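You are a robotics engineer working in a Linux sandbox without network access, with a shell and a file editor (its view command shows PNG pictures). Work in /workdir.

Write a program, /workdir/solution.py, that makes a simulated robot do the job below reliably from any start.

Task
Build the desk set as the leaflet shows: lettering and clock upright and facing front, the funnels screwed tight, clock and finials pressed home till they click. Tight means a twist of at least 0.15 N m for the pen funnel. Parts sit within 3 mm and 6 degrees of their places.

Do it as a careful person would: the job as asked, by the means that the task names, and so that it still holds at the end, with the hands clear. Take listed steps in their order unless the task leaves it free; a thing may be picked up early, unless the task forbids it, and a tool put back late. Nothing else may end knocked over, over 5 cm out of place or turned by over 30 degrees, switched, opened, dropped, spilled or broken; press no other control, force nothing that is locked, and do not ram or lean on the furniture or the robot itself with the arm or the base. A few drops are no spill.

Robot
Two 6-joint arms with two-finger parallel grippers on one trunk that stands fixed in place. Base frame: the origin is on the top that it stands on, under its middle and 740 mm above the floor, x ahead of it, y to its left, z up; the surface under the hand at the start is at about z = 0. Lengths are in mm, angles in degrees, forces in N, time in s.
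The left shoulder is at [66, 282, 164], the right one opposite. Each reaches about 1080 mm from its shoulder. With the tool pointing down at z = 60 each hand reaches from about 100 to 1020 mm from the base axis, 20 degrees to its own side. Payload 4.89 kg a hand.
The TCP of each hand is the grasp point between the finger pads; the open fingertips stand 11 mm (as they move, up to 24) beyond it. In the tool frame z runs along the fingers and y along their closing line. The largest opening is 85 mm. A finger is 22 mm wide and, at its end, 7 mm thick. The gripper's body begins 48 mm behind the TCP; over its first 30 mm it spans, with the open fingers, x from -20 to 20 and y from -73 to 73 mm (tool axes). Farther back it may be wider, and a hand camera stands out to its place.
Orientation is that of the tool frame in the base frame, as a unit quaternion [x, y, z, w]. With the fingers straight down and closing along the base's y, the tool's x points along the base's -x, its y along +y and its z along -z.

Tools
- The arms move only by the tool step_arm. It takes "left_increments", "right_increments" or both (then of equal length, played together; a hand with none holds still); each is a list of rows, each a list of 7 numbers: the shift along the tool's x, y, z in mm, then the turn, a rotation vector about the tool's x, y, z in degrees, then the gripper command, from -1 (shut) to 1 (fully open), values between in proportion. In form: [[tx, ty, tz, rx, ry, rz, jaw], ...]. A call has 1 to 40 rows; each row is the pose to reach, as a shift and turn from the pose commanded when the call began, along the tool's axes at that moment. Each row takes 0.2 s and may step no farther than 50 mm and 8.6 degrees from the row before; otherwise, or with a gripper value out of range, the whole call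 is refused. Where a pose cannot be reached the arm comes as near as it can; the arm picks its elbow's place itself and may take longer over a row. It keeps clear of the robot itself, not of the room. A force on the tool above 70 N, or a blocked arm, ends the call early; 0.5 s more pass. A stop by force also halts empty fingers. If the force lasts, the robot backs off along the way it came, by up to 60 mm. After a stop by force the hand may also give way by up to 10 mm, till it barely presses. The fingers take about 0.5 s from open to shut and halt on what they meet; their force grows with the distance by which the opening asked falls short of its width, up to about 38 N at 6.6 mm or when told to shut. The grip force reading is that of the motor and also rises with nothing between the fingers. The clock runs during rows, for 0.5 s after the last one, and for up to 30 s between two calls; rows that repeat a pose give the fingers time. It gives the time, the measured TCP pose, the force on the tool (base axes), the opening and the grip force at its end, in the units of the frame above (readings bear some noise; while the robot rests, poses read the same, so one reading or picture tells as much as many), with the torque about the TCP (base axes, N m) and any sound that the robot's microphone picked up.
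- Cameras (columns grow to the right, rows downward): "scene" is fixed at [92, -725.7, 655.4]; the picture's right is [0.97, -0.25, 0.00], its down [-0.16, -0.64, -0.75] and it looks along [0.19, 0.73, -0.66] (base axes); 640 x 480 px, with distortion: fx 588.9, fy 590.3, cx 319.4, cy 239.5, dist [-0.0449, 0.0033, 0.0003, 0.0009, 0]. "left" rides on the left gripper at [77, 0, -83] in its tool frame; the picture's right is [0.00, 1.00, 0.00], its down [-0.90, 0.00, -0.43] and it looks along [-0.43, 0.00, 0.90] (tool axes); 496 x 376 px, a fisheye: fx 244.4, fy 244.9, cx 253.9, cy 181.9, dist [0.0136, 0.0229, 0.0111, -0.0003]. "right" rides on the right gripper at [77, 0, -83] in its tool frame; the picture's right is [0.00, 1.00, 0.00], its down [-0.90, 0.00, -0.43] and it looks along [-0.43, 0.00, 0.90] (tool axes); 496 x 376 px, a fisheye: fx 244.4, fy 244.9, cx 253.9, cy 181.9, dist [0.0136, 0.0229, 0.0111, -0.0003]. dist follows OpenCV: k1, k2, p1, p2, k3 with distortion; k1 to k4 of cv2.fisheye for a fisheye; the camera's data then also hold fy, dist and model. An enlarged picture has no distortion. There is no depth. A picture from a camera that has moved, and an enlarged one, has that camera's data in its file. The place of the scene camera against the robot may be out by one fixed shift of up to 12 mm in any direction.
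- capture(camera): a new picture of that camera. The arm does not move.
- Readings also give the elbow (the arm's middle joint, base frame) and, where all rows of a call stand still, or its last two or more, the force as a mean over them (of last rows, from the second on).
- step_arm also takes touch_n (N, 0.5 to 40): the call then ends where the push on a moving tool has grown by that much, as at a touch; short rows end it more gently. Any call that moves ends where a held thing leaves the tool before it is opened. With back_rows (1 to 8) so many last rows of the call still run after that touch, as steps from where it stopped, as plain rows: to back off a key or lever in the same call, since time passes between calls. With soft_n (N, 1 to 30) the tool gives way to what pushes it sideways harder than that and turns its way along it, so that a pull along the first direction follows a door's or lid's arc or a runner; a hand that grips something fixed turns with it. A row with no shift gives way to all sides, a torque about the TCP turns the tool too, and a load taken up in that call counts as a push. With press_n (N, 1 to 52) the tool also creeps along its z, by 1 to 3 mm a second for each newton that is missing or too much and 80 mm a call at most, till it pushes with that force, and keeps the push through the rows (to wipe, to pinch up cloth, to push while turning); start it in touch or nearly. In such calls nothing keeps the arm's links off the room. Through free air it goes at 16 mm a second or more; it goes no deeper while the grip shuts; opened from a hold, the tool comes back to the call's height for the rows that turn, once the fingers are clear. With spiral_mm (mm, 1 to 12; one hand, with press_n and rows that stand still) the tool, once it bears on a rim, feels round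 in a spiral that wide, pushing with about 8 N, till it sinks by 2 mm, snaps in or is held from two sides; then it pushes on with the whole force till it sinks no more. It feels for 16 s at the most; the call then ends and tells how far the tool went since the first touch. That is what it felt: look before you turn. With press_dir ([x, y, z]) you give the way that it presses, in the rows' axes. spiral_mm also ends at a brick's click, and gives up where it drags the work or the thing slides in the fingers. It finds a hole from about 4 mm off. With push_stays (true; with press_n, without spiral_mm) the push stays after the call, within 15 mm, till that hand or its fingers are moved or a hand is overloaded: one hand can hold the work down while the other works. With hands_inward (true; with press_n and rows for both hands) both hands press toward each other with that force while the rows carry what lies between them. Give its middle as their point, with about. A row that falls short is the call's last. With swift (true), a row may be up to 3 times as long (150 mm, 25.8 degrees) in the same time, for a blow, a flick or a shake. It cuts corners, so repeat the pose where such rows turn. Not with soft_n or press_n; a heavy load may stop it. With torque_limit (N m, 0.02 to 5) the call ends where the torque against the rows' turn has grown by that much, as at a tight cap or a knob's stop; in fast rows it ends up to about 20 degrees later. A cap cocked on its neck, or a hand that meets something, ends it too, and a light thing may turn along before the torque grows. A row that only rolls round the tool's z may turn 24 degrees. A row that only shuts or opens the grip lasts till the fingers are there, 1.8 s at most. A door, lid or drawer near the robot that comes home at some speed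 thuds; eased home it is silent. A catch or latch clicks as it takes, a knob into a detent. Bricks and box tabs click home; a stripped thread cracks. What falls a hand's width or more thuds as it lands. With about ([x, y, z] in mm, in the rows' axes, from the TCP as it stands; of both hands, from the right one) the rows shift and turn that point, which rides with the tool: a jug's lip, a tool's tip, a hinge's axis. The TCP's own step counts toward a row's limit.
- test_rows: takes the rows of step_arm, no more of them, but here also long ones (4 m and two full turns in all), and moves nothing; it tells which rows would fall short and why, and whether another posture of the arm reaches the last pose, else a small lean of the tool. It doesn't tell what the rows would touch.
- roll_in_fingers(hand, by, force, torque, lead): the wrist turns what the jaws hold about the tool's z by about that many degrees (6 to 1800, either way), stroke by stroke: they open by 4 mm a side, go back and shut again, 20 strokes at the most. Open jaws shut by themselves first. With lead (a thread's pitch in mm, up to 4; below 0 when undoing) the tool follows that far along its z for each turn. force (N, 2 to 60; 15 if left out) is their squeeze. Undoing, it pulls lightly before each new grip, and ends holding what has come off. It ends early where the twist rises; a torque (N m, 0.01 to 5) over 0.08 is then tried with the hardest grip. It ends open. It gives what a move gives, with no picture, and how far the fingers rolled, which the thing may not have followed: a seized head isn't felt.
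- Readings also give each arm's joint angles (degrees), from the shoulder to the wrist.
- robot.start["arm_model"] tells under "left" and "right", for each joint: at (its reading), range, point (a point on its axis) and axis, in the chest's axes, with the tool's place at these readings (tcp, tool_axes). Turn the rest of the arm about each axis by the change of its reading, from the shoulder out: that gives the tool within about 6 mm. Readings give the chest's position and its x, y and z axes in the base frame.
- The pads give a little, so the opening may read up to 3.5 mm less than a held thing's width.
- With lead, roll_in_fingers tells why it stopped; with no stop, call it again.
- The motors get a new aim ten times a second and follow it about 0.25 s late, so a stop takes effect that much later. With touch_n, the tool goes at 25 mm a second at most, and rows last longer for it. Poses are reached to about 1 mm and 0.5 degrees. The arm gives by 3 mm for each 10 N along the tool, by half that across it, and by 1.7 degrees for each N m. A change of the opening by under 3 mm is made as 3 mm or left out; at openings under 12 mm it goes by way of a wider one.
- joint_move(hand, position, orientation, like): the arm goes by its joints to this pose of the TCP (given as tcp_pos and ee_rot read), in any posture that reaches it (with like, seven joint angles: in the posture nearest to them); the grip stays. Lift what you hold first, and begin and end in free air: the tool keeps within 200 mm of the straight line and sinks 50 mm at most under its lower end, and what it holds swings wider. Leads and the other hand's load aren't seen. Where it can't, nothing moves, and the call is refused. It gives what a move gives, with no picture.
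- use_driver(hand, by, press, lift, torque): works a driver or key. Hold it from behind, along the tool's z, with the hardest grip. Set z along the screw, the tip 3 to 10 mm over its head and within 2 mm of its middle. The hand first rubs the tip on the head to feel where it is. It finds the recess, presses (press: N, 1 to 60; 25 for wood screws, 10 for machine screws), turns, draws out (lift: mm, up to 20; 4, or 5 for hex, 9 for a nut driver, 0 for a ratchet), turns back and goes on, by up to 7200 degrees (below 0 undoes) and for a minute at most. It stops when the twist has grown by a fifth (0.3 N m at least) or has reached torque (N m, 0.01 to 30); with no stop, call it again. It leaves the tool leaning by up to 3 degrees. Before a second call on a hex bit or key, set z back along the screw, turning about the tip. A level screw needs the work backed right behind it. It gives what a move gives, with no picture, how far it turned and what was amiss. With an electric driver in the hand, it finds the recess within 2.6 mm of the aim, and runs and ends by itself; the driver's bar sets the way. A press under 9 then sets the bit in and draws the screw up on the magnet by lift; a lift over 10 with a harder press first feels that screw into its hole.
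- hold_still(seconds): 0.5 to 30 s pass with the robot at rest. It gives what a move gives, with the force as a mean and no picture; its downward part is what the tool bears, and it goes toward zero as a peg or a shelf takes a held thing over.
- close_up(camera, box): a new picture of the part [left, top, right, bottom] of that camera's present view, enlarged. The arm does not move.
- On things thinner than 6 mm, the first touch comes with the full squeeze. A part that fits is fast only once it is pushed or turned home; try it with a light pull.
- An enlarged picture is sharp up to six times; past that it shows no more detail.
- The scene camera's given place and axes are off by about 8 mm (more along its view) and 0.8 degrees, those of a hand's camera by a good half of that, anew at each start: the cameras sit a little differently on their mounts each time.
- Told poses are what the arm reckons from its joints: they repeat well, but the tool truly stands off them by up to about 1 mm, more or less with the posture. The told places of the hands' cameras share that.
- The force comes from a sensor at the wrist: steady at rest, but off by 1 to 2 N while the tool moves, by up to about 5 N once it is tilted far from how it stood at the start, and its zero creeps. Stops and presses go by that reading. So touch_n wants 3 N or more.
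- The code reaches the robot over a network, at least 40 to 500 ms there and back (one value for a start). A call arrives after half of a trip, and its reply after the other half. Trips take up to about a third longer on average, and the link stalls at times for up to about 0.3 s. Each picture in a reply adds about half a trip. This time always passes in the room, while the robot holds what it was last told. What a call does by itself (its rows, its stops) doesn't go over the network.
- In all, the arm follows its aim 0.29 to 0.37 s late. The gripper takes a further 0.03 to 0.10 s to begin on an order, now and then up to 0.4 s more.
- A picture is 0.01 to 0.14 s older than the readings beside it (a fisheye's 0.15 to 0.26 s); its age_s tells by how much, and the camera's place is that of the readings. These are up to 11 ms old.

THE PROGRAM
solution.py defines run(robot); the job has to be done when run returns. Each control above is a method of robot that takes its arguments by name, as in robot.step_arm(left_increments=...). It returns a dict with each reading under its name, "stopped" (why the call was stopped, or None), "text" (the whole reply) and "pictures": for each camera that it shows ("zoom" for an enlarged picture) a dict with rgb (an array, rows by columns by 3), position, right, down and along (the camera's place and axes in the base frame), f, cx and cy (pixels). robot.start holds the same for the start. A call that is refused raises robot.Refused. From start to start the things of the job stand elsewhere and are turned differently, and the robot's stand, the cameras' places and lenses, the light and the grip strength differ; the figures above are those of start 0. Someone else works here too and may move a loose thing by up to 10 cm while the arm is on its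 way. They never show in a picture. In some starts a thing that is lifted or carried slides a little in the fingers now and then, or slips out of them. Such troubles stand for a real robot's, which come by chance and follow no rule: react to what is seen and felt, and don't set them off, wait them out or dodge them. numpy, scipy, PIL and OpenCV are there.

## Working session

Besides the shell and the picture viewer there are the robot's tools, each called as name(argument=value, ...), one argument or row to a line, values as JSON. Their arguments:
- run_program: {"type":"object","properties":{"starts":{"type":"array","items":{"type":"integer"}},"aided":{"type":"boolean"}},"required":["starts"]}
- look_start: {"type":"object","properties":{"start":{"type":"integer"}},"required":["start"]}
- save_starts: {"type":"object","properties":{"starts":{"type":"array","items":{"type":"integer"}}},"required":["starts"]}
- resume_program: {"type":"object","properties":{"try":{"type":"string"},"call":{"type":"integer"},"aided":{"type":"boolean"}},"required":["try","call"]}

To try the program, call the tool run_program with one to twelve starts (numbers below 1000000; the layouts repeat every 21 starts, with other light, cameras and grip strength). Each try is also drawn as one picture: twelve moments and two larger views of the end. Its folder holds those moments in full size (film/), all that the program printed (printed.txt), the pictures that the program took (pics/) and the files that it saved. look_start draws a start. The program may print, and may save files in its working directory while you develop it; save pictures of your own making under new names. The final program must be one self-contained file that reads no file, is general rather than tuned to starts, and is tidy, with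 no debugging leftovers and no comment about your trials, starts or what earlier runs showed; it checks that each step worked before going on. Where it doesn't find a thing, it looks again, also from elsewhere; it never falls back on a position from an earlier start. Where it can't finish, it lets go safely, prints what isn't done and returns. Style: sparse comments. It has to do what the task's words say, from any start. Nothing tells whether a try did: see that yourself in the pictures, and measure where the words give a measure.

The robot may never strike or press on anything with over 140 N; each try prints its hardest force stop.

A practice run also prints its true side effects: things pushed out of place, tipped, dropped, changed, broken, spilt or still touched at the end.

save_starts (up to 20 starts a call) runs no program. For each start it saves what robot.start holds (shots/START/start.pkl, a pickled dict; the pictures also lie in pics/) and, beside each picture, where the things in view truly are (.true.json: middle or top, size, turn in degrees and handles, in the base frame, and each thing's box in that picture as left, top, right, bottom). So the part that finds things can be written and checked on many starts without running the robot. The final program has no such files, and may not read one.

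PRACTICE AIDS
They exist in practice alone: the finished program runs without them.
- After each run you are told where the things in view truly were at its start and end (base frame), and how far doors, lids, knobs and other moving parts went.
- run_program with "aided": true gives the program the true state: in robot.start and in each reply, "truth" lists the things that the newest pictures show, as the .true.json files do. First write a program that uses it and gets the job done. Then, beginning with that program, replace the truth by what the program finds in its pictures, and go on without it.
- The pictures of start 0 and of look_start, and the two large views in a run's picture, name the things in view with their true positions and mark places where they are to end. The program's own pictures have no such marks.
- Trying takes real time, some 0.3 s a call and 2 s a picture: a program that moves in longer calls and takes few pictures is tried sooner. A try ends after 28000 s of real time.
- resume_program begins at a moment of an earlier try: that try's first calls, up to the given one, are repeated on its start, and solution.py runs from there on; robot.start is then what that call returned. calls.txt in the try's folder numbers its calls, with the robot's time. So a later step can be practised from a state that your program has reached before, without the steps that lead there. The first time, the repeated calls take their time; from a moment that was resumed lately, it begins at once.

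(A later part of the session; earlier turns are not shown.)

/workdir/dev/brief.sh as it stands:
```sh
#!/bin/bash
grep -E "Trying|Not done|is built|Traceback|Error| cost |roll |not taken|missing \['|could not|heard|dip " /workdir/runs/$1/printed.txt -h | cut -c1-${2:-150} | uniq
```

```bash
cd /workdir && cat dev/p5_space.py dev/p6_plan.py
```

```text
# ---------------------------------------------------------------- keeping clear

PARKS = [np.array([a, -38, 100, 62, 90, 0], float) for a in (-20, 20, 60, 95, -60)]
BODY_GAP, TRUNK_GAP, ARM_GAP = 25.0, 13.0, 28.0
LEVERS = np.array([9, 9, 7, 5, 4.5, 1.8])
TRAVEL_GAP = 15.0
UNSEEN = [block((-300, -900, 0), (430, 900, 160)), block((430, -900, 0), (900, 900, 270))]


def arm_beads(hand, q, width=OPEN):
    gripper = np.vstack([PALM, finger_beads(width)[::6]])
    return np.concatenate([hand.arm.links(q), carried(hand.arm.pose(q), gripper)], -2)


class Space:
    """Judges stacks of poses of one hand against the room, the trunk and both arms."""

    def __init__(self, hand, blocks, others, daring):
        self.arm, self.blocks, self.others, self.daring = hand.arm, blocks, others, daring

    def gaps(self, q, T, width, load):
        links, palm, near = self.arm.links(q), carried(T, PALM), finger_beads(width)
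        near = carried(T, near if load is None else np.vstack([near, load]))
        room = np.minimum(block_gap(self.blocks, near) - 0.4,
                          block_gap(self.blocks, np.concatenate([palm, links[:, 15:]], 1)) - 6)
        gripper = np.concatenate([palm, near[:, near[0, :, 3] > 5][:, ::2]], 1)
        moving = np.concatenate([gripper, links[:, 6:]], 1)
        own = [block_gap(TRUNK, moving) - TRUNK_GAP,
               gap_between(np.concatenate([gripper, links[:, WRIST]], 1), links[:, UPPER]) - BODY_GAP,
               gap_between(gripper, links[:, FORE]) - BODY_GAP,
               np.max([gap_between(moving, other) for other in self.others], 0) - ARM_GAP]
        return room, np.min(own, 0) + self.daring

    def slack(self, poses, width, load=None):
        """The spare distance at each pose; below zero a pose is not to be used."""
        T = np.reshape(poses, (-1, 4, 4))
        q = self.arm.joints(T)
        least = np.full(len(T), -99.0)
        reached = np.flatnonzero(~np.isnan(q[:, 0]))
        for k in range(0, len(reached), 200):
            some = reached[k:k + 200]
            least[some] = np.minimum(*self.gaps(q[some], T[some], width, load))
        return least.reshape(np.shape(poses)[:-2])

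    def swing(self, qa, qb, step):
        return np.linspace(qa, qb, int(np.linalg.norm((qb - qa) * LEVERS) / step) + 2)

    def route(self, start, goal, width, load=None):
        """A clear way from start to goal as a list of poses, or None. It rises first if it leads far."""
        ends = np.array([start, goal])
        q_ends = self.arm.joints(ends)
        if np.isnan(q_ends).any():
            return None
        room_ends, own_ends = self.gaps(q_ends, ends, width, load)

        def clear(q):
            if np.isnan(q).any():
                return False
            away = np.linalg.norm((q[:, None] - q_ends) * LEVERS, axis=2)
            room, own = self.gaps(q, self.arm.pose(q), width, load)
            wanted = np.minimum(np.minimum(room_ends, 3) - 1 + 0.06 * away, TRAVEL_GAP).min(1)
            return np.all(room >= wanted) and np.all(own >= np.minimum(own_ends - 2 + 0.03 * away, 0).min(1))

        def joined(qa, qb):
            return clear(self.swing(qa, qb, 25))

        def raised(T, height):
            q = self.arm.joints(np.array([T] + line(T, moved(T, Z * max(0, height - T[2, 3])), 20)))
            return list(q[::2]) + [q[-1]] if clear(q) else None

        span = np.linalg.norm((q_ends[0] - q_ends[1]) * LEVERS)
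        stops = None
        heights = (0, 150, 210, 270, 340) if span < 330 else (210, 270, 150, 340, 0) if load is None else (110, 160, 210, 270, 340, 0)
        for height in heights:
            out, back = raised(start, height), raised(goal, height)
            if out and back and joined(out[-1], back[-1]):
                stops = out + back[::-1]
                break
        if stops is None:
            out, back = (next(filter(None, (raised(T, h) for h in (270, 210, 150))), [q]) for T, q in zip(ends, q_ends))
            middle = search(out[-1], back[-1], joined)
            if middle is None:
                return None
            stops = out + middle + back[::-1]
        fine = np.concatenate([self.arm.pose(self.swing(a, b, 8)) for a, b in zip(stops, stops[1:])])
        way = [start]
        for here, ahead in zip(fine, fine[1:]):
            if len(line(way[-1], ahead, 46)) > 1:
                way.append(here)
        return way[1:] + [goal]


def search(qa, qb, joined):
    """Stops between two postures, found by growing a tree from each; None if the trees don't meet."""
    draw = np.random.default_rng(0)
    trees = [[qa]], [[qb]]

    def nearest(tree, q):
        return min(tree, key=lambda branch: np.linalg.norm((branch[-1] - q) * LEVERS))

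    for k in range(500):
        aim = qa + (qb - qa) * draw.random() + draw.normal(0, [25, 22, 25, 30, 18, 50]) + [0, -5, -12, -15, 0, 0]
        aim = np.clip(aim, JOINT_RANGE[:, 0] + 3, JOINT_RANGE[:, 1] - 3)
        branch = nearest(trees[k % 2], aim)
        q = branch[-1] + (aim - branch[-1]) * min(1, draw.uniform(60, 400) / np.linalg.norm((aim - branch[-1]) * LEVERS))
        if not joined(branch[-1], q):
            continue
        trees[k % 2].append(branch + [q])
        other = nearest(trees[1 - k % 2], q)
        if joined(q, other[-1]):
            path = (branch + [q] + other[::-1])[::1 - 2 * (k % 2)]
            stops = [path.pop(0)]
            while path:
                skip = next(i for i in range(len(path) - 1, -1, -1) if i == 0 or joined(stops[-1], path[i]))
                stops, path = stops + [path[skip]], path[skip + 1:]
            return stops
    return None


class Cell:
    """Both hands and what is known to stand round them."""

    def __init__(self, robot):
        self.robot = robot
        self.hands = [Hand(robot, 'left'), Hand(robot, 'right')]
        self.base, self.things, self.fixed = None, [], UNSEEN
        self.tried, self.mirages, self.daring = [], [], 0

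    def other(self, hand):
        return self.hands[hand is self.hands[0]]

    def space(self, hand, without=(), as_it_is=False):
        """Unless it is taken as it is, the idle arm may be in whichever parking pose suits."""
        skip = list(without) + [h.held.thing for h in self.hands if h.held]
        blocks = [TABLE] + self.fixed + [b for t in self.things if t not in skip for b in t.blocks()]
        idle = self.other(hand)
        others = [arm_beads(idle, idle.q, idle.width)] if as_it_is else [arm_beads(idle, q) for q in PARKS[::2] + PARKS[3:4]]
        return Space(hand, blocks, others, self.daring)

    def drive(self, hand, goal, width=None):
        """Takes the hand to the goal while the other one stays; False if no way is found."""
        load = hand.held.beads() if hand.held else None
        span = hand.held.width if hand.held else hand.asked if width is None else width
        way = self.space(hand, as_it_is=True).route(hand.T, goal, span, load)
        if way is None:
            return False
        why = hand.play(way, width)
        if why:
            raise Trouble(f'the {hand.name} hand was stopped on its way: {why}')
        return True

    def travel(self, hand, goal, width=None, then=()):
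        """Takes the hand to the goal, first parking the other arm clear of it and of the poses that follow."""
        idle = self.other(hand)
        postures = hand.arm.joints(np.array([goal, *then]))
        if np.isnan(postures).any():
            raise Trouble('a pose is out of reach')
        mine = arm_beads(hand, postures).reshape(-1, 4)

        def room(q):
            return min(gap_between(mine, arm_beads(idle, q)), 70)

        if idle.T[2, 3] > 400 and room(idle.q) >= min(50, max(map(room, PARKS)) - 3) and self.drive(hand, goal, width):
            return
        for again in (False, True):
            for q in sorted(PARKS, key=room, reverse=True)[:3]:
                if room(q) > ARM_GAP - 3 and self.drive(idle, idle.arm.pose(q)) and self.drive(hand, goal, width):
                    return
            if not again:
                any(self.drive(hand, hand.arm.pose(q)) for q in PARKS[:2])
        raise Trouble(f'no clear way for the {hand.name} hand')


# ---------------------------------------------------------------- choosing hands and grips

class Place:
    """Where a part belongs on the base, on which earlier parts it rests, and how deep it goes in along its way."""

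    def __init__(self, kind, pose, depth, hosts=(), way=-Z, sunk=TOP):
        self.kind, self.pose, self.depth, self.hosts, self.way, self.sunk = kind, pose, depth, hosts, way, sunk
        self.standoff = depth + (STANDOFF if way[2] else 8)
        self.thing, self.done = None, False

    def goal(self, base):
        """The part's pose as its hosts stand now."""
        if len(self.hosts) == 2:
            a, b = (apply(host.thing.T, (5, 0, 52)) for host in self.hosts)
            return upright((a + b) / 2 - self.depth * Z, np.degrees(np.arctan2(*(b - a)[1::-1])))
        if self.hosts:
            host = self.hosts[0]
            mouth = apply(inv(host.pose), self.pose[:3, 3] - self.depth * self.way)
            if self.kind.round and self.way[2]:
                return moved(base.T @ self.pose, apply(host.thing.T, mouth) - apply(base.T @ host.pose, mouth))
            return host.thing.T @ inv(host.pose) @ self.pose
        return base.T @ self.pose


def places():
    """The leaflet's steps, in their order."""
    case = Place(CASE, shift(*CASE_AT, TOP - 10), 10)
    clock = Place(CLOCK, case.pose @ shift(0, -3.5, 60) @ turn(X, 90), 7.5, [case], Y)
    pillars = [Place(PILLAR, upright((*at, TOP - 12), 180 * (at[0] > 0)), 12) for at in PILLARS_AT]
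    sign = Place(SIGN, shift(0, PILLARS_AT[0][1], TOP + 4), 36, pillars)
    finials = [Place(FINIAL, pillar.pose @ shift(z=52), 6, [pillar]) for pillar in pillars]
    rosettes = [Place(ROSETTE, shift(*at, TOP), STUD_TOP - TOP) for at in STUDS_AT]
    funnels = [Place(FUNNEL, shift(*at, TOP + 9), STUD_TOP - TOP - 9) for at in STUDS_AT]
    pens = [Place(PEN, funnel.pose @ shift(z=15), 45, [funnel], sunk=TOP + 69) for funnel in funnels]
    return [case, clock, *pillars, sign, *finials, *rosettes, *funnels, *pens]


class Load:
    def __init__(self, thing, pose, width):
        self.thing, self.pose, self.width, self.unsure = thing, pose, width, False

    def grip(self):
        grip = Grip((0, 0, 0), self.width, 0, 0)
        grip.tool = inv(self.pose)
        return grip

    def beads(self):
        return carried(self.pose, self.thing.kind.beads)


class Move:
    """One carry: to the part's place (spun about its own axis), or else to a resting pose on the table."""

    def __init__(self, hand, grip, spare, spin=np.eye(4), rest=None):
        self.hand, self.grip, self.spare, self.spin, self.rest = hand, grip, spare, spin, rest


SPARES, RELEASE, STANDOFF, APPROACH, RETREAT = (16, 9), 9, 30, 55, 25


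def shifted(poses, offsets):
    """Each pose with each of the offsets added to its position."""
    poses = np.repeat(poses[:, None], len(offsets), 1)
    poses[..., :3, 3] += offsets
    return poses


def effort(space, tools, width, spare, out, back=RETREAT):
    """How awkward it is to take or leave a part at each tool pose; infinite where it can't be done."""
    cost = np.full(len(tools), np.inf)
    some = np.flatnonzero(space.slack(tools, width + spare) > 0)
    if len(some):
        backs = space.slack(tools[some, None] @ np.array([shift(z=-d) for d in (10, back / 2, back)]), min(width + spare, OPEN))
        lifts = space.slack(shifted(tools[some], np.outer((0, 0.5, 1), out)), width)
        q = space.arm.joints(tools[some])
        limit = np.minimum(q - JOINT_RANGE[:, 0], JOINT_RANGE[:, 1] - q).min(1)
        strain = np.maximum(0, 14 - backs[:, -1]) + np.maximum(0, 20 - limit) / 2
        cost[some] = np.where(np.minimum(backs.min(1), lifts.min(1)) > 0, strain, np.inf)
    return cost


def way_out(thing):
    """The lift that frees a part from where it stands."""
    if thing.sunk > thing.T[2, 3]:
        return thing.T[:3, 2] * (thing.sunk - thing.T[2, 3] + STANDOFF)
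    return Z * (STANDOFF + 10)


def takes(space, thing, grips):
    """The grips by which a hand can take the thing, as (cost, grip, spare opening)."""
    best = {}
    for width, (k, spare) in itertools.product({g.width for g in grips}, enumerate(SPARES)):
        some = [g for g in grips if g.width == width and g not in best and (thing.T @ g.tool)[2, 2] < -0.3]
        if some:
            costs = effort(space, thing.T @ np.array([g.tool for g in some]), width, spare, way_out(thing), APPROACH)
            best.update({g: (cost + g.cost + 6 * k, g, spare) for cost, g in zip(costs, some) if cost < np.inf})
    return list(best.values())


def fittings(space, place, base, grips):
    """For each grip with which a hand can fit the part: the costs and the spins about the part's axis."""
    goal, out = place.goal(base), -base.T[:3, :3] @ place.way * place.standoff
    spins = np.array([turn(Z, a) for a in ANY_ROLL] if place.kind.round and place.way[2] else [np.eye(4)])
    found, alike = {}, {}
    for grip in grips:
        roll = turn(Z, yaw_of(grip.tool @ turn(Z, 90))) if len(spins) > 1 else np.eye(4)
        key = np.round(inv(roll) @ grip.tool, 2).tobytes().replace(np.float64(-0.0).tobytes(), np.float64(0).tobytes())
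        if key not in alike:
            alike[key] = effort(space, goal @ spins @ inv(roll) @ grip.tool, grip.width, min(RELEASE, 2 * grip.width), out)
        if alike[key].min() < np.inf:
            found[grip] = alike[key] + 2 * (place.kind is FUNNEL) * np.isinf(alike[key]).sum(), spins @ inv(roll)
    return found


def prop_poses():
    """Poses, in the case's frame, at which shut fingers touch its back, and how far from the clock's axis they do."""
    fingers, poses, misses = finger_beads(0), [], []
    leans = [(0, 0), *itertools.product(range(-90, 91, 30), (12, 25, 40, 55))]
    for (x, z), (side, tilt), roll in itertools.product(((0, 60), (0, 80), (13, 80), (-13, 80)), leans, range(0, 360, 45)):
        T = shift(x, 0, z) @ turn(Z, side) @ turn(X, -tilt) @ DOWN @ turn(Z, roll) @ shift(z=3 - tip(0))
        behind = carried(T, fingers)
        behind = behind[(np.abs(behind[:, 0]) < 29 + behind[:, 3]) & (behind[:, 2] < 89 + behind[:, 3])]
        x, y, z, radius = behind[np.argmin(behind[:, 1] - behind[:, 3])]
        if abs(x) < 22:
            poses.append(moved(T, Y * (11 + radius - y)))
            misses.append(np.hypot(2 * x, z - 60))
    return np.array(poses), np.array(misses)


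def props(cell, hand, case, tools):
    """For each of the hand's poses at the clock, the other hand's poses behind the case, as (cost, pose), best first."""
    helper = cell.other(hand)
    poses, misses = prop_poses()
    poses, back = case.T @ poses, case.T[:3, 1]
    slack = cell.space(helper, [case]).slack(shifted(poses, np.outer((0, 3), back)), 0).min(1)
    poses, slack, misses = poses[slack > 0], slack[slack > 0], misses[slack > 0]
    q = helper.arm.joints(poses)
    limit = np.minimum(q - JOINT_RANGE[:, 0], JOINT_RANGE[:, 1] - q).min(1)
    strain = np.maximum(0, 12 - slack) + np.maximum(0, 20 - limit) / 2 + 5 * (1 + poses[:, :3, 2] @ back) + misses / 5
    found, arms = [], arm_beads(helper, q, 0)
    for tool in tools:
        gaps = gap_between(arms, arm_beads(hand, hand.arm.joints(tool), 45)) - ARM_GAP if len(poses) else slack
        costs = strain + np.maximum(0, 10 - gaps) + 8 * np.maximum(0, 1 - gaps)
        found.append([(costs[k], poses[k]) for k in np.argsort(costs) if gaps[k] > -7])
    return found


def free_spots(cell, thing):
    """Bare places on the table, the roomiest near the thing first."""
    spots = np.array([(x, y, 20.0, 0) for x in range(130, 520, 26) for y in range(-420, 421, 26)])
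    blocks = TRUNK + [b for t in cell.things if t is not thing for b in t.blocks()] + [rod(110, 0, 200, *h.arm.foot[:2] * h.arm.mirror[:2]) for h in cell.hands]
    room = block_gap(blocks, spots[:, None], 90.0) - thing.kind.radius / 2
    order = np.argsort(0.12 * np.linalg.norm(spots[:, :2] - thing.middle[:2], axis=1) - room)
    chosen = []
    for spot in spots[order][room[order] > 22, :3] * [1, 1, 0]:
        if all(np.linalg.norm(spot - other) > 45 for other in chosen):
            chosen.append(spot)
    return chosen[:14]


def can_lay(rest, grip):
    tool = rest @ grip.tool
    return tool[2, 2] < -0.3 and block_gap([TABLE], carried(tool, PALM)) > 6.5 and \
        block_gap([TABLE], carried(tool, finger_beads(grip.width))) > 0.45


def plan(cell, thing, place, prefer=None):
    """The next carry that brings the thing to its place or nearer to that, with its cost; None if there is none."""
    kind = thing.kind
    spaces = {hand: cell.space(hand, [thing]) for hand in cell.hands}
    present = [thing.holder.held.grip()] if thing.holder else []
    fits = {hand: fittings(space, place, cell.base, kind.grips + present) for hand, space in spaces.items()}

    for hand in cell.hands if kind is CLOCK else ():
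        grips = list(fits[hand])
        backings = props(cell, hand, place.hosts[0].thing, [place.goal(cell.base) @ grip.tool for grip in grips])
        fits[hand] = {g: (fits[hand][g][0] + found[0][0], fits[hand][g][1]) for g, found in zip(grips, backings) if found}

    def swing(hand, A, B):
        return np.linalg.norm((hand.arm.joints(A) - hand.arm.joints(B)) * LEVERS, axis=-1) / 150

    def dislike(hand, grip):
        return 15 * cell.tried.count((hand, grip)) + 12 * (prefer not in (None, hand))

    def ways_to_hold(hand, part, grips):
        if part.holder:
            return [(0, grip, RELEASE) for grip in present if grip in grips and hand is part.holder]
        return takes(spaces[hand], part, [grip for grip in grips if grip not in present])

    def direct(part):
        moves = []
        for hand in cell.hands:
            for cost, grip, spare in ways_to_hold(hand, part, list(fits[hand])):
                costs, spins = fits[hand][grip]
                costs = costs + np.nan_to_num(swing(hand, part.T @ grip.tool, place.goal(cell.base) @ spins @ grip.tool))
                cost += dislike(hand, grip) * (part is thing) + np.linalg.norm(part.middle - hand.arm.foot * hand.arm.mirror) / 200
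                moves.append((cost + costs.min(), Move(hand, grip, spare, spins[costs.argmin()])))
        return min(moves, key=lambda m: m[0], default=(np.inf, None))

    def turnable(part):
        slanting = [g for g in kind.turning + kind.grips if can_lay(np.eye(4), g)]
        return min([cost for hand in cell.hands for cost, _, _ in takes(spaces[hand], part, slanting)], default=np.inf), None

    best = direct(thing)
    if best[0] < (np.inf if present else 45):
        return best
    holds = [(hand, *take) for hand in cell.hands for take in ways_to_hold(hand, thing, kind.turning + kind.grips + present)]
    holds.sort(key=lambda hold: hold[1] + dislike(hold[0], hold[2]))
    ready = [rest for rest in kind.rests if rest[2, 2] > 0.999] or kind.rests
    lying = [rest for rest in kind.rests if abs(rest[2, 2]) < 0.1][:1]
    for rests, onward in (ready, direct), (lying, turnable):
        for spot in free_spots(cell, thing) if rests else ():
            poses = np.array([upright(spot, yaw) @ rests[0] for yaw in range(0, 360, 20)])
            ways = []
            for hand, cost, grip, spare in [hold for hold in holds if can_lay(rests[0], hold[2])][:6]:
                costs = effort(spaces[hand], poses @ grip.tool, grip.width, RELEASE, STANDOFF * Z)
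                costs += cost + dislike(hand, grip) + np.nan_to_num(swing(hand, thing.T @ grip.tool, poses @ grip.tool))
                ways += [(c, k, Move(hand, grip, spare, rest=poses[k])) for k, c in enumerate(costs) if c < np.inf]
            after = {}
            for cost, k, move in sorted(ways, key=lambda w: w[0]):
                if k not in after and len(after) < (2 if kind.round and kind is not CLOCK and onward is direct else 9):
                    after[k] = onward(Thing(kind, poses[k]))[0]
                    best = min(best, (cost + after[k], move), key=lambda b: b[0])
            if best[0] < 35:
                break
        if best[1]:
            return best[0] + (50 if onward is direct else 100), best[1]
    return best
```

```bash
cd /workdir && cat dev/p1_core.py dev/p2_arm.py
```

```text
"""Builds the desk set in the leaflet's order with two arms, guided by the hand cameras."""
import itertools
from collections import Counter

import cv2
import numpy as np
from scipy.optimize import least_squares
from scipy.spatial.transform import Rotation

X, Y, Z = np.eye(3)


class Trouble(Exception):
    """A step did not work; the caller may try it again."""


class Lost(Trouble):
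    """A thing is not where it was seen."""


# ---------------------------------------------------------------- frames

def frame(p=(0, 0, 0), R=np.eye(3)):
    T = np.eye(4)
    T[:3, :3], T[:3, 3] = R, p
    return T


def shift(x=0.0, y=0.0, z=0.0):
    return frame((x, y, z))


def turn(axis, degrees):
    return frame(R=cv2.Rodrigues(np.asarray(axis, float) * np.radians(degrees))[0])


def inv(T):
    return frame(-T[:3, :3].T @ T[:3, 3], T[:3, :3].T)


def apply(T, points):
    return np.asarray(points, float) @ T[:3, :3].T + T[:3, 3]


def unit(v):
    return v / (np.linalg.norm(v, axis=-1, keepdims=True) + 1e-12)


def rotvec(R):
    return np.degrees(Rotation.from_matrix(R[:3, :3]).as_rotvec())


def twist(v):
    """The frame with shift v[:3] and rotation vector v[3:] (degrees)."""
    return frame(v[:3], turn(v[3:], 1)[:3, :3])


def untwist(T):
    return np.r_[T[:3, 3], rotvec(T)]


def moved(T, v):
    return frame(T[:3, 3] + v, T[:3, :3])


def yaw_of(T):
    return np.degrees(np.arctan2(T[1, 0], T[0, 0]))


def angle_between(a, b):
    return np.degrees(np.arccos(np.clip(unit(a) @ unit(b), -1, 1)))


def wrap(degrees, period=360):
    return (degrees + period / 2) % period - period / 2


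def heading(degrees):
    return np.array([np.cos(np.radians(degrees)), np.sin(np.radians(degrees)), 0])


def upright(p, yaw=0.0):
    return frame(p) @ turn(Z, yaw)


DOWN = turn(Y, 180)


def line(A, B, step=45.0, degrees=7.5):
    """Poses from A (left out) to B, no farther apart than the given steps."""
    v = untwist(inv(A) @ B)
    n = int(np.ceil(max(np.linalg.norm(v[:3]) / step, np.linalg.norm(v[3:]) / degrees, 1)))
    return [A @ twist(v * k / n) for k in range(1, n + 1)]


# ---------------------------------------------------------------- arm model

OPEN, EMPTY = 85.0, 0.8
JOINT_RANGE = np.array([[-165, 165], [-90, 107], [12, 161], [-61, 268], [12, 165], [-172, 172]], float)
LENS = frame((76.7, 0, -82.9), np.c_[[0, 1, 0], [-0.9027, 0, -0.4302], [-0.4302, 0, 0.9027]])
LENS[:3, :3] = Rotation.from_matrix(LENS[:3, :3]).as_matrix()


def tip(width):
    """How far the fingertips stand beyond the TCP at this opening."""
    return np.sqrt(57.15 ** 2 - (width / 2 - 5.7) ** 2) - 32.7


def beads(a, b, radius, n):
    return np.c_[np.linspace(a, b, n), np.full(n, radius)]


def finger_beads(width):
    """Spheres that fill both fingers and their links, in the tool frame."""
    y, t = width / 2, tip(width)
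    knuckle = np.array([0, y + 22.5 + 31 * (1 - width / OPEN) * (1 - 0.1 * width / OPEN) - 4, t - 95 + 6 * (1 - width / OPEN)])
    side = [beads((x, y + 3.6, t - 3.6), (x, y + 3.6, t - 35), 3.6, 8) for x in (-7.4, 0, 7.4)]
    side += [beads((x, y + 1, t - 1.4), (x, y + 4, t - 1.4), 1.0, 2) for x in (-8.6, 8.6)]
    side += [beads((0, y + 5.5, t - 12), (0, y + 6, t - 36), 5.5, 5)]
    for x in (-7, 7):
        side += [beads((x, y + 8, t - 45), (x, y + 25, t - 50), 7.5, 3),
                 beads((x, y + 25, t - 50), knuckle + (x, 0, 0), 7.5, 6),
                 beads((x * 1.8, y + 6, t - 47), (x * 1.8, 13, -77), 7, 6)]
    side = np.vstack(side)
    return np.vstack([side, side * [1, -1, 1, 1]])


PALM = np.vstack([beads((0, 0, -66), (0, 0, -66), 20, 1), beads((0, -26, -84), (0, 26, -84), 22, 4),
                  beads((0, 0, -118), (0, 0, -150), 43, 3), beads((-41, 0, -90), (-41, 0, -108), 20, 2),
                  beads((82, -3, -96), (82, 3, -96), 22, 2), beads((45, 0, -118), (66, 0, -108), 13, 3)])


def link_beads():
    """Spheres round the arm as weights on its foot, elbow, wrist and four axes, with their radii."""
    foot, elbow, wrist, up, n, a, z = np.eye(7)
    w = wrist + 134 * n
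    upper = [beads(foot - 160 * up, foot - 160 * up, 77, 1), beads(foot - 110 * up, foot + 10 * up, 62, 4),
             beads(foot + 50 * n, foot + 155 * n, 63, 4), beads(foot + 138 * n, elbow + 138 * n, 53, 12)]
    fore = [beads(elbow + 150 * n, elbow + 10 * n, 62, 4), beads(elbow + 7 * n, wrist + 7 * n, 44, 12)]
    hand = [beads(wrist - 10 * n, w, 45, 5), beads(w - 25 * a, w + 100 * a, 45, 5),
            beads(w + 100 * a - 25 * z, w + 100 * a + 90 * z, 44, 5)]
    return np.vstack(upper + fore + hand)


LINKS = link_beads()
UPPER, FORE, WRIST = slice(0, 21), slice(21, 37), slice(37, 52)


def dot(a, b):
    return np.sum(a * b, axis=-1, keepdims=True)


def level_axes(q1):
    return (np.concatenate(v, -1) for v in ([np.cos(q1), np.sin(q1), 0 * q1], [-np.sin(q1), np.cos(q1), 0 * q1]))


class Arm:
    """Kinematics of one arm, for single poses or stacks; the left arm is the right one's mirror image."""

    def __init__(self, foot):
        self.foot = np.array([foot[0], -abs(foot[1]), 164.0])
        self.mirror = np.array([1, -np.sign(foot[1]), 1.0])

    def chain(self, q):
        q1, q2, q3, q4, q5, q6 = np.split(np.radians(q), 6, axis=-1)
        u, n = level_axes(q1)
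        elbow = self.foot + 425 * (np.sin(q2) * u + np.cos(q2) * Z)
        wrist = elbow + 392 * (np.sin(q2 + q3) * u + np.cos(q2 + q3) * Z)
        pitch = q2 + q3 - q4
        a = np.cos(pitch) * u - np.sin(pitch) * Z
        z = -np.sin(q5) * (np.cos(pitch) * Z + np.sin(pitch) * u) + np.cos(q5) * n
        x = -a * np.cos(q6) - np.cross(z, a) * np.sin(q6)
        return np.stack([self.foot + 0 * n, elbow, wrist, Z + 0 * n, n, a, z, x], -2) * self.mirror

    def pose(self, q):
        _, _, wrist, _, n, a, z, x = np.moveaxis(self.chain(q), -2, 0)
        T = np.zeros(x.shape[:-1] + (4, 4))
        T[..., :3, :], T[..., 3, 3] = np.stack([x, np.cross(z, x), z, wrist + 134 * n + 100 * a + 242 * z], -1), 1
        return T

    def joints(self, T):
        """The elbow-up joint angles for tool poses; NaN where they are out of range."""
        x, z = T[..., :3, 0] * self.mirror, T[..., :3, 2] * self.mirror
        w = T[..., :3, 3] * self.mirror - 242 * z - self.foot
        reach = np.maximum(np.hypot(w[..., :1], w[..., 1:2]), 135)
        q1 = np.arctan2(w[..., 1:2], w[..., :1]) - np.arcsin(134 / reach)
        u, n = level_axes(q1)
        a = unit(np.cross(z, n))
        r, h = dot(w - 100 * a, u), dot(w - 100 * a, Z)
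        bend = np.clip((r * r + h * h - 425 ** 2 - 392 ** 2) / (2 * 425 * 392), -1, 1)
        q3 = np.arccos(bend)
        q2 = np.arctan2(r, h) - np.arctan2(392 * np.sin(q3), 425 + 392 * bend)
        q = np.degrees(np.concatenate([q1, q2, q3, q2 + q3 - np.arctan2(-dot(a, Z), dot(a, u)),
                                       np.arccos(np.clip(dot(z, n), -1, 1)),
                                       np.arctan2(-dot(x, np.cross(z, a)), -dot(x, a))], -1))
        q[..., 0], q[..., 3] = wrap(q[..., 0]), wrap(q[..., 3] - 103) + 103
        fine = np.all((q >= JOINT_RANGE[:, 0]) & (q <= JOINT_RANGE[:, 1]), axis=-1, keepdims=True) & (reach > 150)
        return np.where(fine, q, np.nan)

    def links(self, q):
        return with_radii(LINKS[:, :7] @ self.chain(q)[..., :7, :], LINKS[:, 7])


def with_radii(centres, radii):
    return np.concatenate([centres, np.broadcast_to(radii[:, None], centres.shape[:-1] + (1,))], -1)


def carried(T, spheres):
    return with_radii(spheres[:, :3] @ np.swapaxes(T[..., :3, :3], -1, -2) + T[..., None, :3, 3], spheres[:, 3])


def gap_between(a, b):
    """The least distance between two sets of spheres, or between each pair of two stacks of sets."""
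    p, q = a[..., :3], np.swapaxes(b[..., :3], -1, -2)
    d = np.sqrt(np.abs(dot(p, p) + np.sum(q * q, axis=-2, keepdims=True) - 2 * p @ q))
    return (d - a[..., 3:] - b[..., None, :, 3]).min((-1, -2))


def block(low, high, T=np.eye(4)):
    low, high = np.array(low, float), np.array(high, float)
    return T @ frame((low + high) / 2), (high - low) / 2


def rod(radius, low, high, x=0.0, y=0.0):
    return shift(x, y, (low + high) / 2), np.array([radius, (high - low) / 2])


def block_gap(blocks, spheres, far=60.0):
    """The least distance, up to far, from blocks and rods to a set of spheres or to each set of a stack."""
    flat = spheres.reshape(-1, 4)
    centres, least = np.ascontiguousarray(flat[:, :3].T), np.full(len(flat), far)
    low, high = (flat[:, :3] - flat[:, 3:]).min(0) - far, (flat[:, :3] + flat[:, 3:]).max(0) + far
    for T, half in blocks:
        extent = np.abs(T[:3, :3]) @ half[[0, -2, -1]]
        if np.all((T[:3, 3] + extent > low) & (T[:3, 3] - extent < high)):
            d = np.abs(T[:3, :3].T @ (centres - T[:3, 3:]))
            d = (d if len(half) == 3 else np.array([np.hypot(d[0], d[1]), d[2]])) - half[:, None]
            distance = np.sqrt((np.maximum(d, 0) ** 2).sum(0)) + np.minimum(d.max(0), 0)
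            least = np.minimum(least, distance - flat[:, 3])
    return least.reshape(spheres.shape[:-1]).min(-1)


TRUNK = [block((-50, -50, 0), (50, 50, 92)), block((-130, -28, 85), (68, 28, 114)),
         block((-26, -26, 0), (26, 26, 1100), shift(z=100) @ turn(Y, -15))]
TABLE = block((-2000, -2000, -500), (2000, 2000, 0))


class Hand:
    """One arm's controls and readings."""

    def __init__(self, robot, name):
        self.robot, self.name = robot, name
        self.arm = Arm(robot.start['arm_model'][name]['point'][0])
        self.optics = robot.start['pictures'][name]
        self.reply, self.sounds = robot.start, ''
        self.lens, self.calibrated, self.mounts, self.white = LENS.copy(), False, [], None
        self.asked, self.held = OPEN, None

    def read(self, what):
        return np.array(self.reply[f'{self.name}_{what}'], float)

    @property
    def T(self):
        return frame(self.read('tcp_pos'), Rotation.from_quat(self.read('ee_rot')).as_matrix())

    @property
    def width(self):
        return float(self.read('gripper_width'))

    @property
    def q(self):
        return np.delete(self.read('joint angles'), 2)

    def rows(self, poses, width):
        jaw, here = float(np.clip(width / 42.5 - 1, -1, 1)), inv(self.T)
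        return {f'{self.name}_increments': [[*map(float, untwist(here @ P)), jaw] for P in poses]}

    def note(self, reply):
        self.reply = reply
        CLOCKS.append(reply['t'])  # dbg
        for k in set(reply) - set(self.robot.start) - {'stopped'}:  # dbg
            if not any(w in k for w in ('joints allow', 'mean force', 'stopped in row')): log('    reply', k, str(reply[k])[:150])  # dbg
        if any('out of reach' in k for k in reply): balk(self, reply)  # dbg
        self.sounds += ' '.join(str(v) for k, v in reply.items() if 'sound' in k or 'hear' in k)
        return reply['stopped'] or next((k for k in reply if 'out of reach' in k), None)

    def play(self, poses, width=None, **options):
        """Runs through the poses; returns why it stopped early, or None."""
        self.asked = self.asked if width is None else width
        poses = poses if options else poses + poses[-1:] * 2
        while poses:
            poses = [P for A, B in zip([self.T, *poses], poses) for P in line(A, B, 48.0, 7.6)]
            n, here = 1, inv(self.T)
            while n < min(40, len(poses)) and np.linalg.norm(rotvec(here @ poses[n])) < 95:
                n += 1
            why = self.note(self.robot.step_arm(**self.rows(poses[:n], self.asked), **options))
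            if self.held and (self.width < EMPTY or 'left the tool' in (why or '')):
                raise Trouble(f'the {self.held.thing.kind.name} slipped')
            if why:
                return why
            poses = poses[n:]
        return None

    def move(self, goal, width=None, step=44.0, **options):
        return self.play(line(self.T, goal, step), width, **options)

    def jaws(self, width):
        self.play([self.T], width)
        return self.width
```

```bash
cd /workdir && cat dev/p4_kinds.py
```

```text
# ---------------------------------------------------------------- the things
# A part's origin is the middle of its foot, z is up and -y is its front. The clock's z points out of its dial.

class Piece:
    """A convex part of a thing, or with a face a flat patch. Higher layers are drawn later; marks tell twin poses apart."""

    def __init__(self, colour, points, layer=0, face=None, trust=1.0, against=None, mark=False):
        self.colour, self.points, self.layer, self.face = colour, np.array(points, float), layer, face
        self.middle, self.trust, self.against, self.mark = self.points.mean(0), trust, against, mark


def lathe(*profile, sides=40):
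    rim = np.array([heading(a) for a in np.arange(sides) * 360 / sides])
    return np.vstack([r * rim + z * Z for r, z in profile])


def ball(radius, z):
    return lathe(*[(radius * np.cos(a), z + radius * np.sin(a)) for a in np.linspace(-1.5, 1.5, 17)], sides=28)


def cuboid(low, high):
    return np.unique(np.array(list(itertools.product(*zip(low, high))), float), axis=0)


def plate(x, y, z, half_x, half_y):
    return cuboid((x - half_x, y - half_y, z), (x + half_x, y + half_y, z))


class Grip:
    """The tool's pose in a part's frame: the fingers close across the point, and their tips stand beyond it."""

    def __init__(self, point, width, beyond, roll, tilt=0, aside=0.0, cost=0.0):
        self.tool = frame(point) @ turn(Z, roll) @ turn(Y, tilt) @ DOWN @ shift(aside, 0, beyond - tip(width))
        self.width, self.cost = width, cost


def corner_grip(point, width, roll, tilt, cost=0.0):
    """A slanting grip with the rounded corner of each pad that leads down the part's axis centred on the point."""
    return Grip(point, width, 4, roll, tilt, 7 * np.sign(tilt), cost)


def slantwise(width, heights, depths, rolls=(0, 180, 10, 190, -10, 170), cost=0.0):
    """Grips that suit a part both lying and standing: the pads' corners reach so deep past its axis when it lies."""
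    return [Grip(z * Z + np.sign(tilt) * (4 - depth) * heading(roll), width, 4, roll, tilt, -7 * np.sign(tilt),
                 cost + abs(z - heights[0]) / 3 + 2 * (depths[0] - depth) + abs(wrap(roll, 90)))
            for z in heights for depth in depths for roll in rolls for tilt in (35, 45, 55, -35, -45)]


def crosswise(width, heights, depths, rolls=(0, 180, 10, 190, -10, 170)):
    """Grips that carry a lying part as it lies."""
    return [Grip((0, 0, z), width, beyond, roll, side * tilt,
                 cost=abs(z - heights[0]) / 2 + 2 * (depths[0] - beyond) + abs(wrap(roll, 90)) / 2 + abs(tilt - 90) / 4)
            for z in heights for beyond in depths for roll in rolls for side in (1, -1) for tilt in (90, 70, 110, 130)]


def leaning(z, width, tilts):
    """Grips on a standing round part that has no room straight above it."""
    return [corner_grip((0, 0, z), width, roll, tilt, abs(tilt) / 5) for roll in range(0, 360, 20) for tilt in tilts]


def endwise(middle, length, depths):
    """Grips on both ends of a lying part."""
    grips = [corner_grip((0, 0, 4 - depth), length, roll, tilt, 15 - depth + abs(tilt) / 5)
             for depth in depths for roll in (90, 270) for tilt in (0, 20, -20, 35, -35, 50, -50)]
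    for grip in grips:
        grip.tool = shift(z=middle) @ turn(Y, 90) @ grip.tool
    return grips


class Kind:
    """What a thing looks like, the room it takes, how it may rest, and how it is held to fit it or to turn it."""

    def __init__(self, name, colours, pieces, blocks=None, ups=(Z,), twins=(), grips=(), turning=(), fixture=False):
        self.name, self.colours, self.pieces, self.fixture = name, colours, pieces, fixture
        self.points = np.vstack([p.points for p in pieces])
        self.low, self.high = self.points.min(0), self.points.max(0)
        self.middle, self.radius = (self.low + self.high) / 2, np.linalg.norm(self.high - self.low) / 2
        self.blocks = blocks or [block(self.low, self.high)]
        self.round = len(self.blocks[0][1]) == 2
        self.rests = [self.resting(unit(np.array(up, float))) for up in ups]
        self.twins = [frame(self.middle) @ R @ frame(-self.middle) for R in (np.eye(4), *twins)]
        self.grips, self.turning = list(grips), list(turning)
        grid = [np.linspace(a + 2, b - 2, int((b - a) / 14) + 2) for a, b in zip(self.low, self.high)]
        self.beads = np.array([(*p, 2.0) for p in itertools.product(*grid)])

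    def resting(self, up):
        """The pose on the level z = 0 with this direction of the part upward and its middle over the origin."""
        R = turn(unit(np.cross(up, Z)) if abs(up[2]) < 0.999 else Y, angle_between(up, Z))
        return moved(R, np.r_[-apply(R, self.middle)[:2], -apply(R, self.points)[:, 2].min()])


class Thing:
    def __init__(self, kind, T, sunk=-50.0, seat=None):
        self.kind, self.T, self.sunk, self.seat = kind, T, sunk, seat
        self.holder, self.settled, self.oriented, self.fitted = None, False, False, False

    @property
    def pieces(self):
        return [piece for piece in self.kind.pieces if self.oriented or not piece.mark]

    @property
    def middle(self):
        return apply(self.T, self.kind.middle)

    @property
    def pivot(self):
        """The point of the part about which it may lean: in its hole, if it stands in one."""
        depth = self.sunk - self.T[2, 3]
        return Z * depth / 2 if depth > 0 else self.kind.middle

    def pose_in(self, view):
        return view.tool @ self.holder.held.pose if self.holder is view.hand else self.T

    def middle_in(self, view):
        return apply(self.pose_in(view), self.kind.middle)

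    def blocks(self):
        return [(self.T @ T, half) for T, half in self.kind.blocks]


def socket(x, y, half_x, half_y):
    return [Piece(GOLD, plate(x, y, TOP, half_x + 1.15, half_y + 1.15), 1, Z),
            Piece(PLAIN, plate(x, y, TOP, half_x, half_y), 2, Z, against=GOLD)]


def slab(half_x, half_y, top):
    return [Piece(SLATE, cuboid((-half_x, -half_y, 0), (half_x, half_y, top)), trust=0.5),
            Piece(SLATE, plate(0, 0, top, half_x, half_y), 1, Z)]


TOP, STUD_TOP = 22.0, 39.0
CASE_AT, PILLARS_AT, STUDS_AT = (0, 26), [(-46, -34), (46, -34)], [(-88, 18), (88, 18)]
RACK_TOP, BOARD_TOP = 36.0, 12.0
ANY_ROLL, SQUARE = range(0, 360, 15), range(0, 360, 90)
HALF_TURNS = [turn(axis, 180) for axis in (X, Y, Z)]

FRAMES = socket(*CASE_AT, 29.4, 12.4) + socket(*PILLARS_AT[0], 8.17, 8.17) + socket(*PILLARS_AT[1], 8.17, 8.17)
SOCKETS = Kind('sockets', (GOLD, None), FRAMES)
BASE = Kind('base', (GREEN, None),
            [Piece(GREEN, cuboid((-120, -58, 0), (120, 58, TOP)), trust=0.3), *FRAMES,
             *[Piece(PLAIN, lathe((3, TOP), (3, 37.8), (1.8, STUD_TOP)) + (*at, 0), 3, against=GREEN) for at in STUDS_AT]],
            [block((-120, -58, 0), (120, 58, TOP)), *[rod(3, TOP, STUD_TOP, *at) for at in STUDS_AT]], fixture=True)
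RACK = Kind('rack', (SLATE, None), slab(55, 100, RACK_TOP), fixture=True)
BOARD = Kind('board', (SLATE, None), slab(55, 100, BOARD_TOP),
             [block((-55, -100, 0), (55, 100, BOARD_TOP)),
              *[rod(2.5, 0, top, x, y) for x in (-28, 28) for y, top in ((-70, 17), (0, 20), (70, 22))]], fixture=True)
NEXT_DOOR = Kind("neighbour's work", (SLATE, None), slab(105, 50, 37),
                 [block((-120, -58, 0), (120, 70, 38)), block((-110, -38, 0), (110, 70, 120)), block((-130, 55, 0), (200, 600, 170)),
                  block((-25, -45, 0), (310, 600, 12), shift(150) @ turn(Y, -60)), block((230, -45, 0), (400, 600, 200))],
                 fixture=True)
LEAFLET = Kind('leaflet', (GREEN, None),
               [Piece(GREEN, apply(shift(y=-96.5) @ turn(X, 60), cuboid((58.5, 15.3, 0), (196.7, 81.9, 0))))],
               [block((-213, 0, -12), (213, 310, 3), shift(y=-96.5) @ turn(X, 60)),
                block((-213, -35, 0), (213, 100, 105)), block((-213, 20, 0), (213, 100, 205))], fixture=True)

RECESS = shift(0, -11, 60) @ turn(X, 90)
CASE = Kind('clock case', (WOOD, None),
            [Piece(WOOD, cuboid((-28, -11, 0), (28, 11, 88))),
             Piece(WOOD, apply(RECESS, lathe((19.6, 0))), 1, -Y, mark=True)],
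            ups=(-Y, Z, X), twins=HALF_TURNS,
            grips=[Grip((0, 0, 66), 56, 6, roll) for roll in (90, 270)],
            turning=slantwise(56, (56,), (8.5,), (90, 270)) + crosswise(56, (44, 28, 60), (7,), (90, 270))
            + slantwise(22, (56,), (20,), (0, 180)))
CLOCK = Kind('clock', (GOLD, PALE),
             [Piece(DARK, lathe((17.5, 0), (18.5, 1), (18.5, 7.5)), trust=0.3),
              Piece(GOLD, lathe((22.5, 7.5), (22.5, 14.8), (21, 17))),
              Piece(PALE, lathe((19, 17)), 1, Z, against=GOLD),
              Piece(RED, [(0, 9.9, 17), (-3, 17.1, 17), (3, 17.1, 17)], 2, Z, trust=2, mark=True)],
             [rod(22.5, 0, 17)],
             grips=[corner_grip((0, 0, 12.4), 45, 90 + roll, tilt, abs(tilt - 50) / 5 + abs(roll) / 4)
                    for roll in (0, 22, -22, 45, -45, 58, -58) for tilt in (35, 42, 50, 57, 63)],
             turning=[Grip((0, 0, 12), 45, 8, roll) for roll in ANY_ROLL] + leaning(6, 45, (20, -20, 35)))
PILLAR = Kind('pillar', (GOLD, None),
              [Piece(GOLD, cuboid((-6.9, -6.9, 0), (6.9, 6.9, 52))),
               Piece(GOLD, plate(4.95, 0, 52, 1.95, 1.38), 1, Z, mark=True),
               Piece(GOLD, cuboid((6.9, -1.38, 17), (6.9, 1.38, 52)), 1, X, trust=0.5, mark=True),
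               Piece(GOLD, lathe((2.8, 52), (2.8, 56.2), (1.55, 58)), 2)],
              [block((-7, -7, 0), (7, 7, 52)), rod(2.8, 52, 58)],
              ups=(Z, X), twins=[turn(Z, a) for a in (90, 180, 270)],
              grips=[Grip((0, 0, 42), 14, 10, roll, cost=2 * (roll % 180 > 0)) for roll in SQUARE],
              turning=slantwise(14, (36,), (5,), SQUARE) + crosswise(14, (27, 14, 40), (5,), SQUARE))
SIGN = Kind('sign', (DARK, None),
            [Piece(PLAIN, cuboid((-42.5, -1, 0), (42.5, 1, 34))),
             Piece(DARK, cuboid((-42.5, -1, 0), (42.5, -1, 34)), 1, -Y),
             Piece(PLAIN, plate(0, 0, 34, 42.5, 1), 2, Z)],
            ups=(-Y,), twins=[turn(Z, 180)],
            grips=[Grip((0, 0, 29), 2, 6, roll) for roll in (0, 180)])
FINIAL = Kind('finial', (GOLD, None),
              [Piece(GOLD, lathe((8, 0), (8, 8.85), (3.6, 11.3))), Piece(GOLD, ball(7.45, 17.4))],
              [rod(8, 0, 25)], ups=(Z, (1, 0, -0.05)),
              grips=[Grip((0, 0, 6), 16, 4, roll) for roll in ANY_ROLL],
              turning=slantwise(16, (16.5, 19), (5.7, 3.7)) + crosswise(16, (11, 3, 20), (5.5, 2.5))
              + endwise(12.4, 25, (5.5, 2.5)) + leaning(6, 16, (20, -20, 35)))
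ROSETTE = Kind('rosette', (GOLD, None),
               [Piece(GOLD, lathe((16, 0), (16, 6), (10, 8), (3.5, 9))), Piece(GOLD, lathe((3.46, 9)), 1, Z, trust=0.5)],
               [rod(16, 0, 9)], ups=(Z, (0.67, 0, 0.74)),
               grips=[Grip((0, 0, 4), 32, 3, roll) for roll in ANY_ROLL],
               turning=leaning(5.2, 32, (15, -15, 30, -30, 42, -42)))
FUNNEL = Kind('funnel', (DARK, GOLD),
              [Piece(DARK, lathe((9.1, 0), (11.6, 55.2))), Piece(GOLD, lathe((12.25, 55.2), (12.25, 60))),
               Piece(DARK, lathe((10.55, 60)), 1, Z, against=GOLD)],
              [rod(12, 0, 60)], ups=(Z, (1, 0, 0.045), (1, 0, 0.3), (1, 0, -0.2)),
              grips=[Grip((0, 0, 50), 24, 12, roll) for roll in ANY_ROLL],
              turning=slantwise(22, (44, 54, 32), (7.5, 4)) + crosswise(22, (36, 48, 22, 12), (7, 3.5))
              + endwise(30, 60, (7, 2)) + leaning(42, 24, (20, -20, 35)))
PEN = Kind('pen', (RED, None),
           [Piece(GOLD, lathe((0.6, 0), (4.4, 14))), Piece(RED, lathe((4.4, 14), (5.2, 30), (5.2, 68))),
            Piece(GOLD, lathe((5.7, 68), (5.7, 72.5))), Piece(RED, lathe((5.2, 72.5), (2.7, 148), (1.2, 150)))],
           [rod(5.7, 0, 150)], ups=((1, 0, 0.0),),
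           grips=[Grip((0, 0, 112), 8, 12, roll) for roll in ANY_ROLL] + slantwise(10, (96,), (3,), (0, 180), 20),
           turning=crosswise(11, (70, 45, 95), (4,)))
```

```bash
cd /workdir && for s in 4 6; do echo == $s; dev/brief.sh 029_start$s 130 | tail -25; done
```

```text
== 4
Trying again: the clock case is not held as it should be.
Trying again: the clock case had to be put down.
 183 clock case left cost 5 tilt 0 to place
 236 clock right cost 25 tilt 35 to place
 285     reply heard snap
 309 pillar right cost 5 tilt 0 to place
 344 pillar right cost 7 tilt 0 to place
 384 sign right cost 6 tilt 0 to place
 407   dip None [41.36  0.01 -3.36] [-0.4  0.4 -0.5] [-0.07 -0.07  0.01]
 418   dip stopped in row 7 (right hand): the force on the tool changed by as much as was asked; the commanded pose now lies on th
 426   dip stopped in row 10 (right hand): the force on the tool changed by as much as was asked; the commanded pose now lies on t
Trying again: the sign slid in the fingers.
 446   dip None [41.36  0.16 -3.49] [-1.1 -0.4 -0.3] [ 0.02 -0.15 -0.01]
 456   dip stopped in row 4 (right hand): the force on the tool changed by as much as was asked; the commanded pose now lies on th
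 461   dip stopped in row 4 (right hand): the force on the tool changed by as much as was asked; the commanded pose now lies on th
 468   dip None [-42.04   0.51  -3.07] [-0.1  1.1  5.1] [-0.21 -0.03 -0.01]
 491 finial left cost 6 tilt 0 to place
 516     reply heard snap
 526 finial left cost 6 tilt 0 to place
Trying again: the finial does not go in.
Trying again: the finial did not click.
Trying again: the finial slid in the fingers.
Trying again: the finial did not click.
Trying again: the seat of the finial is not where it was.
Not done: finial, rosette, rosette, funnel, funnel, pen, pen.
== 6
 139 clock case left cost 56 tilt 45 to [416.  -4.   0.]
Trying again: the clock case slipped.
 209 clock case right cost 56 tilt 45 to [416.  74.   0.]
Trying again: there is no way to take the clock case.
Not done: clock case, clock, pillar, pillar, sign, finial, finial, rosette, rosette, funnel, funnel, pen, pen.
```

```bash
cd /workdir && awk '$1>=395' runs/029_start4/printed.txt | sed -n '/ 384 sign/,$p' | cut -c1-190 | grep -v -E "  (base|above) " | head -90
```

```text
(no output)
```

```bash
cd /workdir && ls runs/029_start4 && ./py dev/show.py 029_start4 | tr '\n' ';' | sed 's/[0-9]* survey;//g' | cut -c1-2500
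```

```text
calls.txt
film
film.png
pics
printed.txt
solution.py
x.pkl
['000 survey', '001 survey', '002 survey', '003 survey', '004 survey', '005 survey', '006 survey', '007 survey', '008 survey', '009 survey', '010 survey', '011 survey', '012 survey', '013 survey', '014 survey', '015 survey', '016 survey', '017 survey', '018 clock case', '019 clock case', '020 clock case pre', '021 survey', '022 survey', '023 survey', '024 survey', '025 survey', '026 survey', '027 survey', '028 survey', '029 survey', '030 survey', '031 survey', '032 survey', '033 survey', '034 survey', '035 survey', '036 survey', '037 survey', '038 survey', '039 clock case', '040 clock case', '041 clock case pre', '042 clock case seat', '043 clock case near', '044 clock case done', '045 clock', '046 clock', '047 clock pre', '048 clock seat', '049 clock near', '050 clock done', '051 pillar', '052 pillar', '053 pillar pre', '054 pillar seat', '055 pillar near', '056 pillar done', '057 pillar', '058 pillar', '059 pillar pre', '060 pillar seat', '061 pillar near', '062 pillar done', '063 sign', '064 sign', '065 sign pre', '066 sign seat', '067 sign near', '068 sign corner', '069 sign corner', '070 sign corner', '071 sign corner', '072 sign corner', '073 sign corner', '074 sign corner', '075 sign corner', '076 sign corner', '077 sign corner', '078 sign corner', '079 sign seat', '080 sign near', '081 sign corner', '082 sign corner', '083 sign corner', '084 sign corner', '085 sign corner', '086 sign corner', '087 sign corner', '088 sign corner', '089 sign corner', '090 sign done', '091 finial', '092 finial', '093 finial pre', '094 finial seat', '095 finial near', '096 finial done', '097 finial', '098 finial', '099 finial pre', '100 finial seat', '101 finial near', '102 finial seat', '103 finial near', '104 finial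 seat', '105 finial seat', '106 finial near', '107 finial seat'];
```

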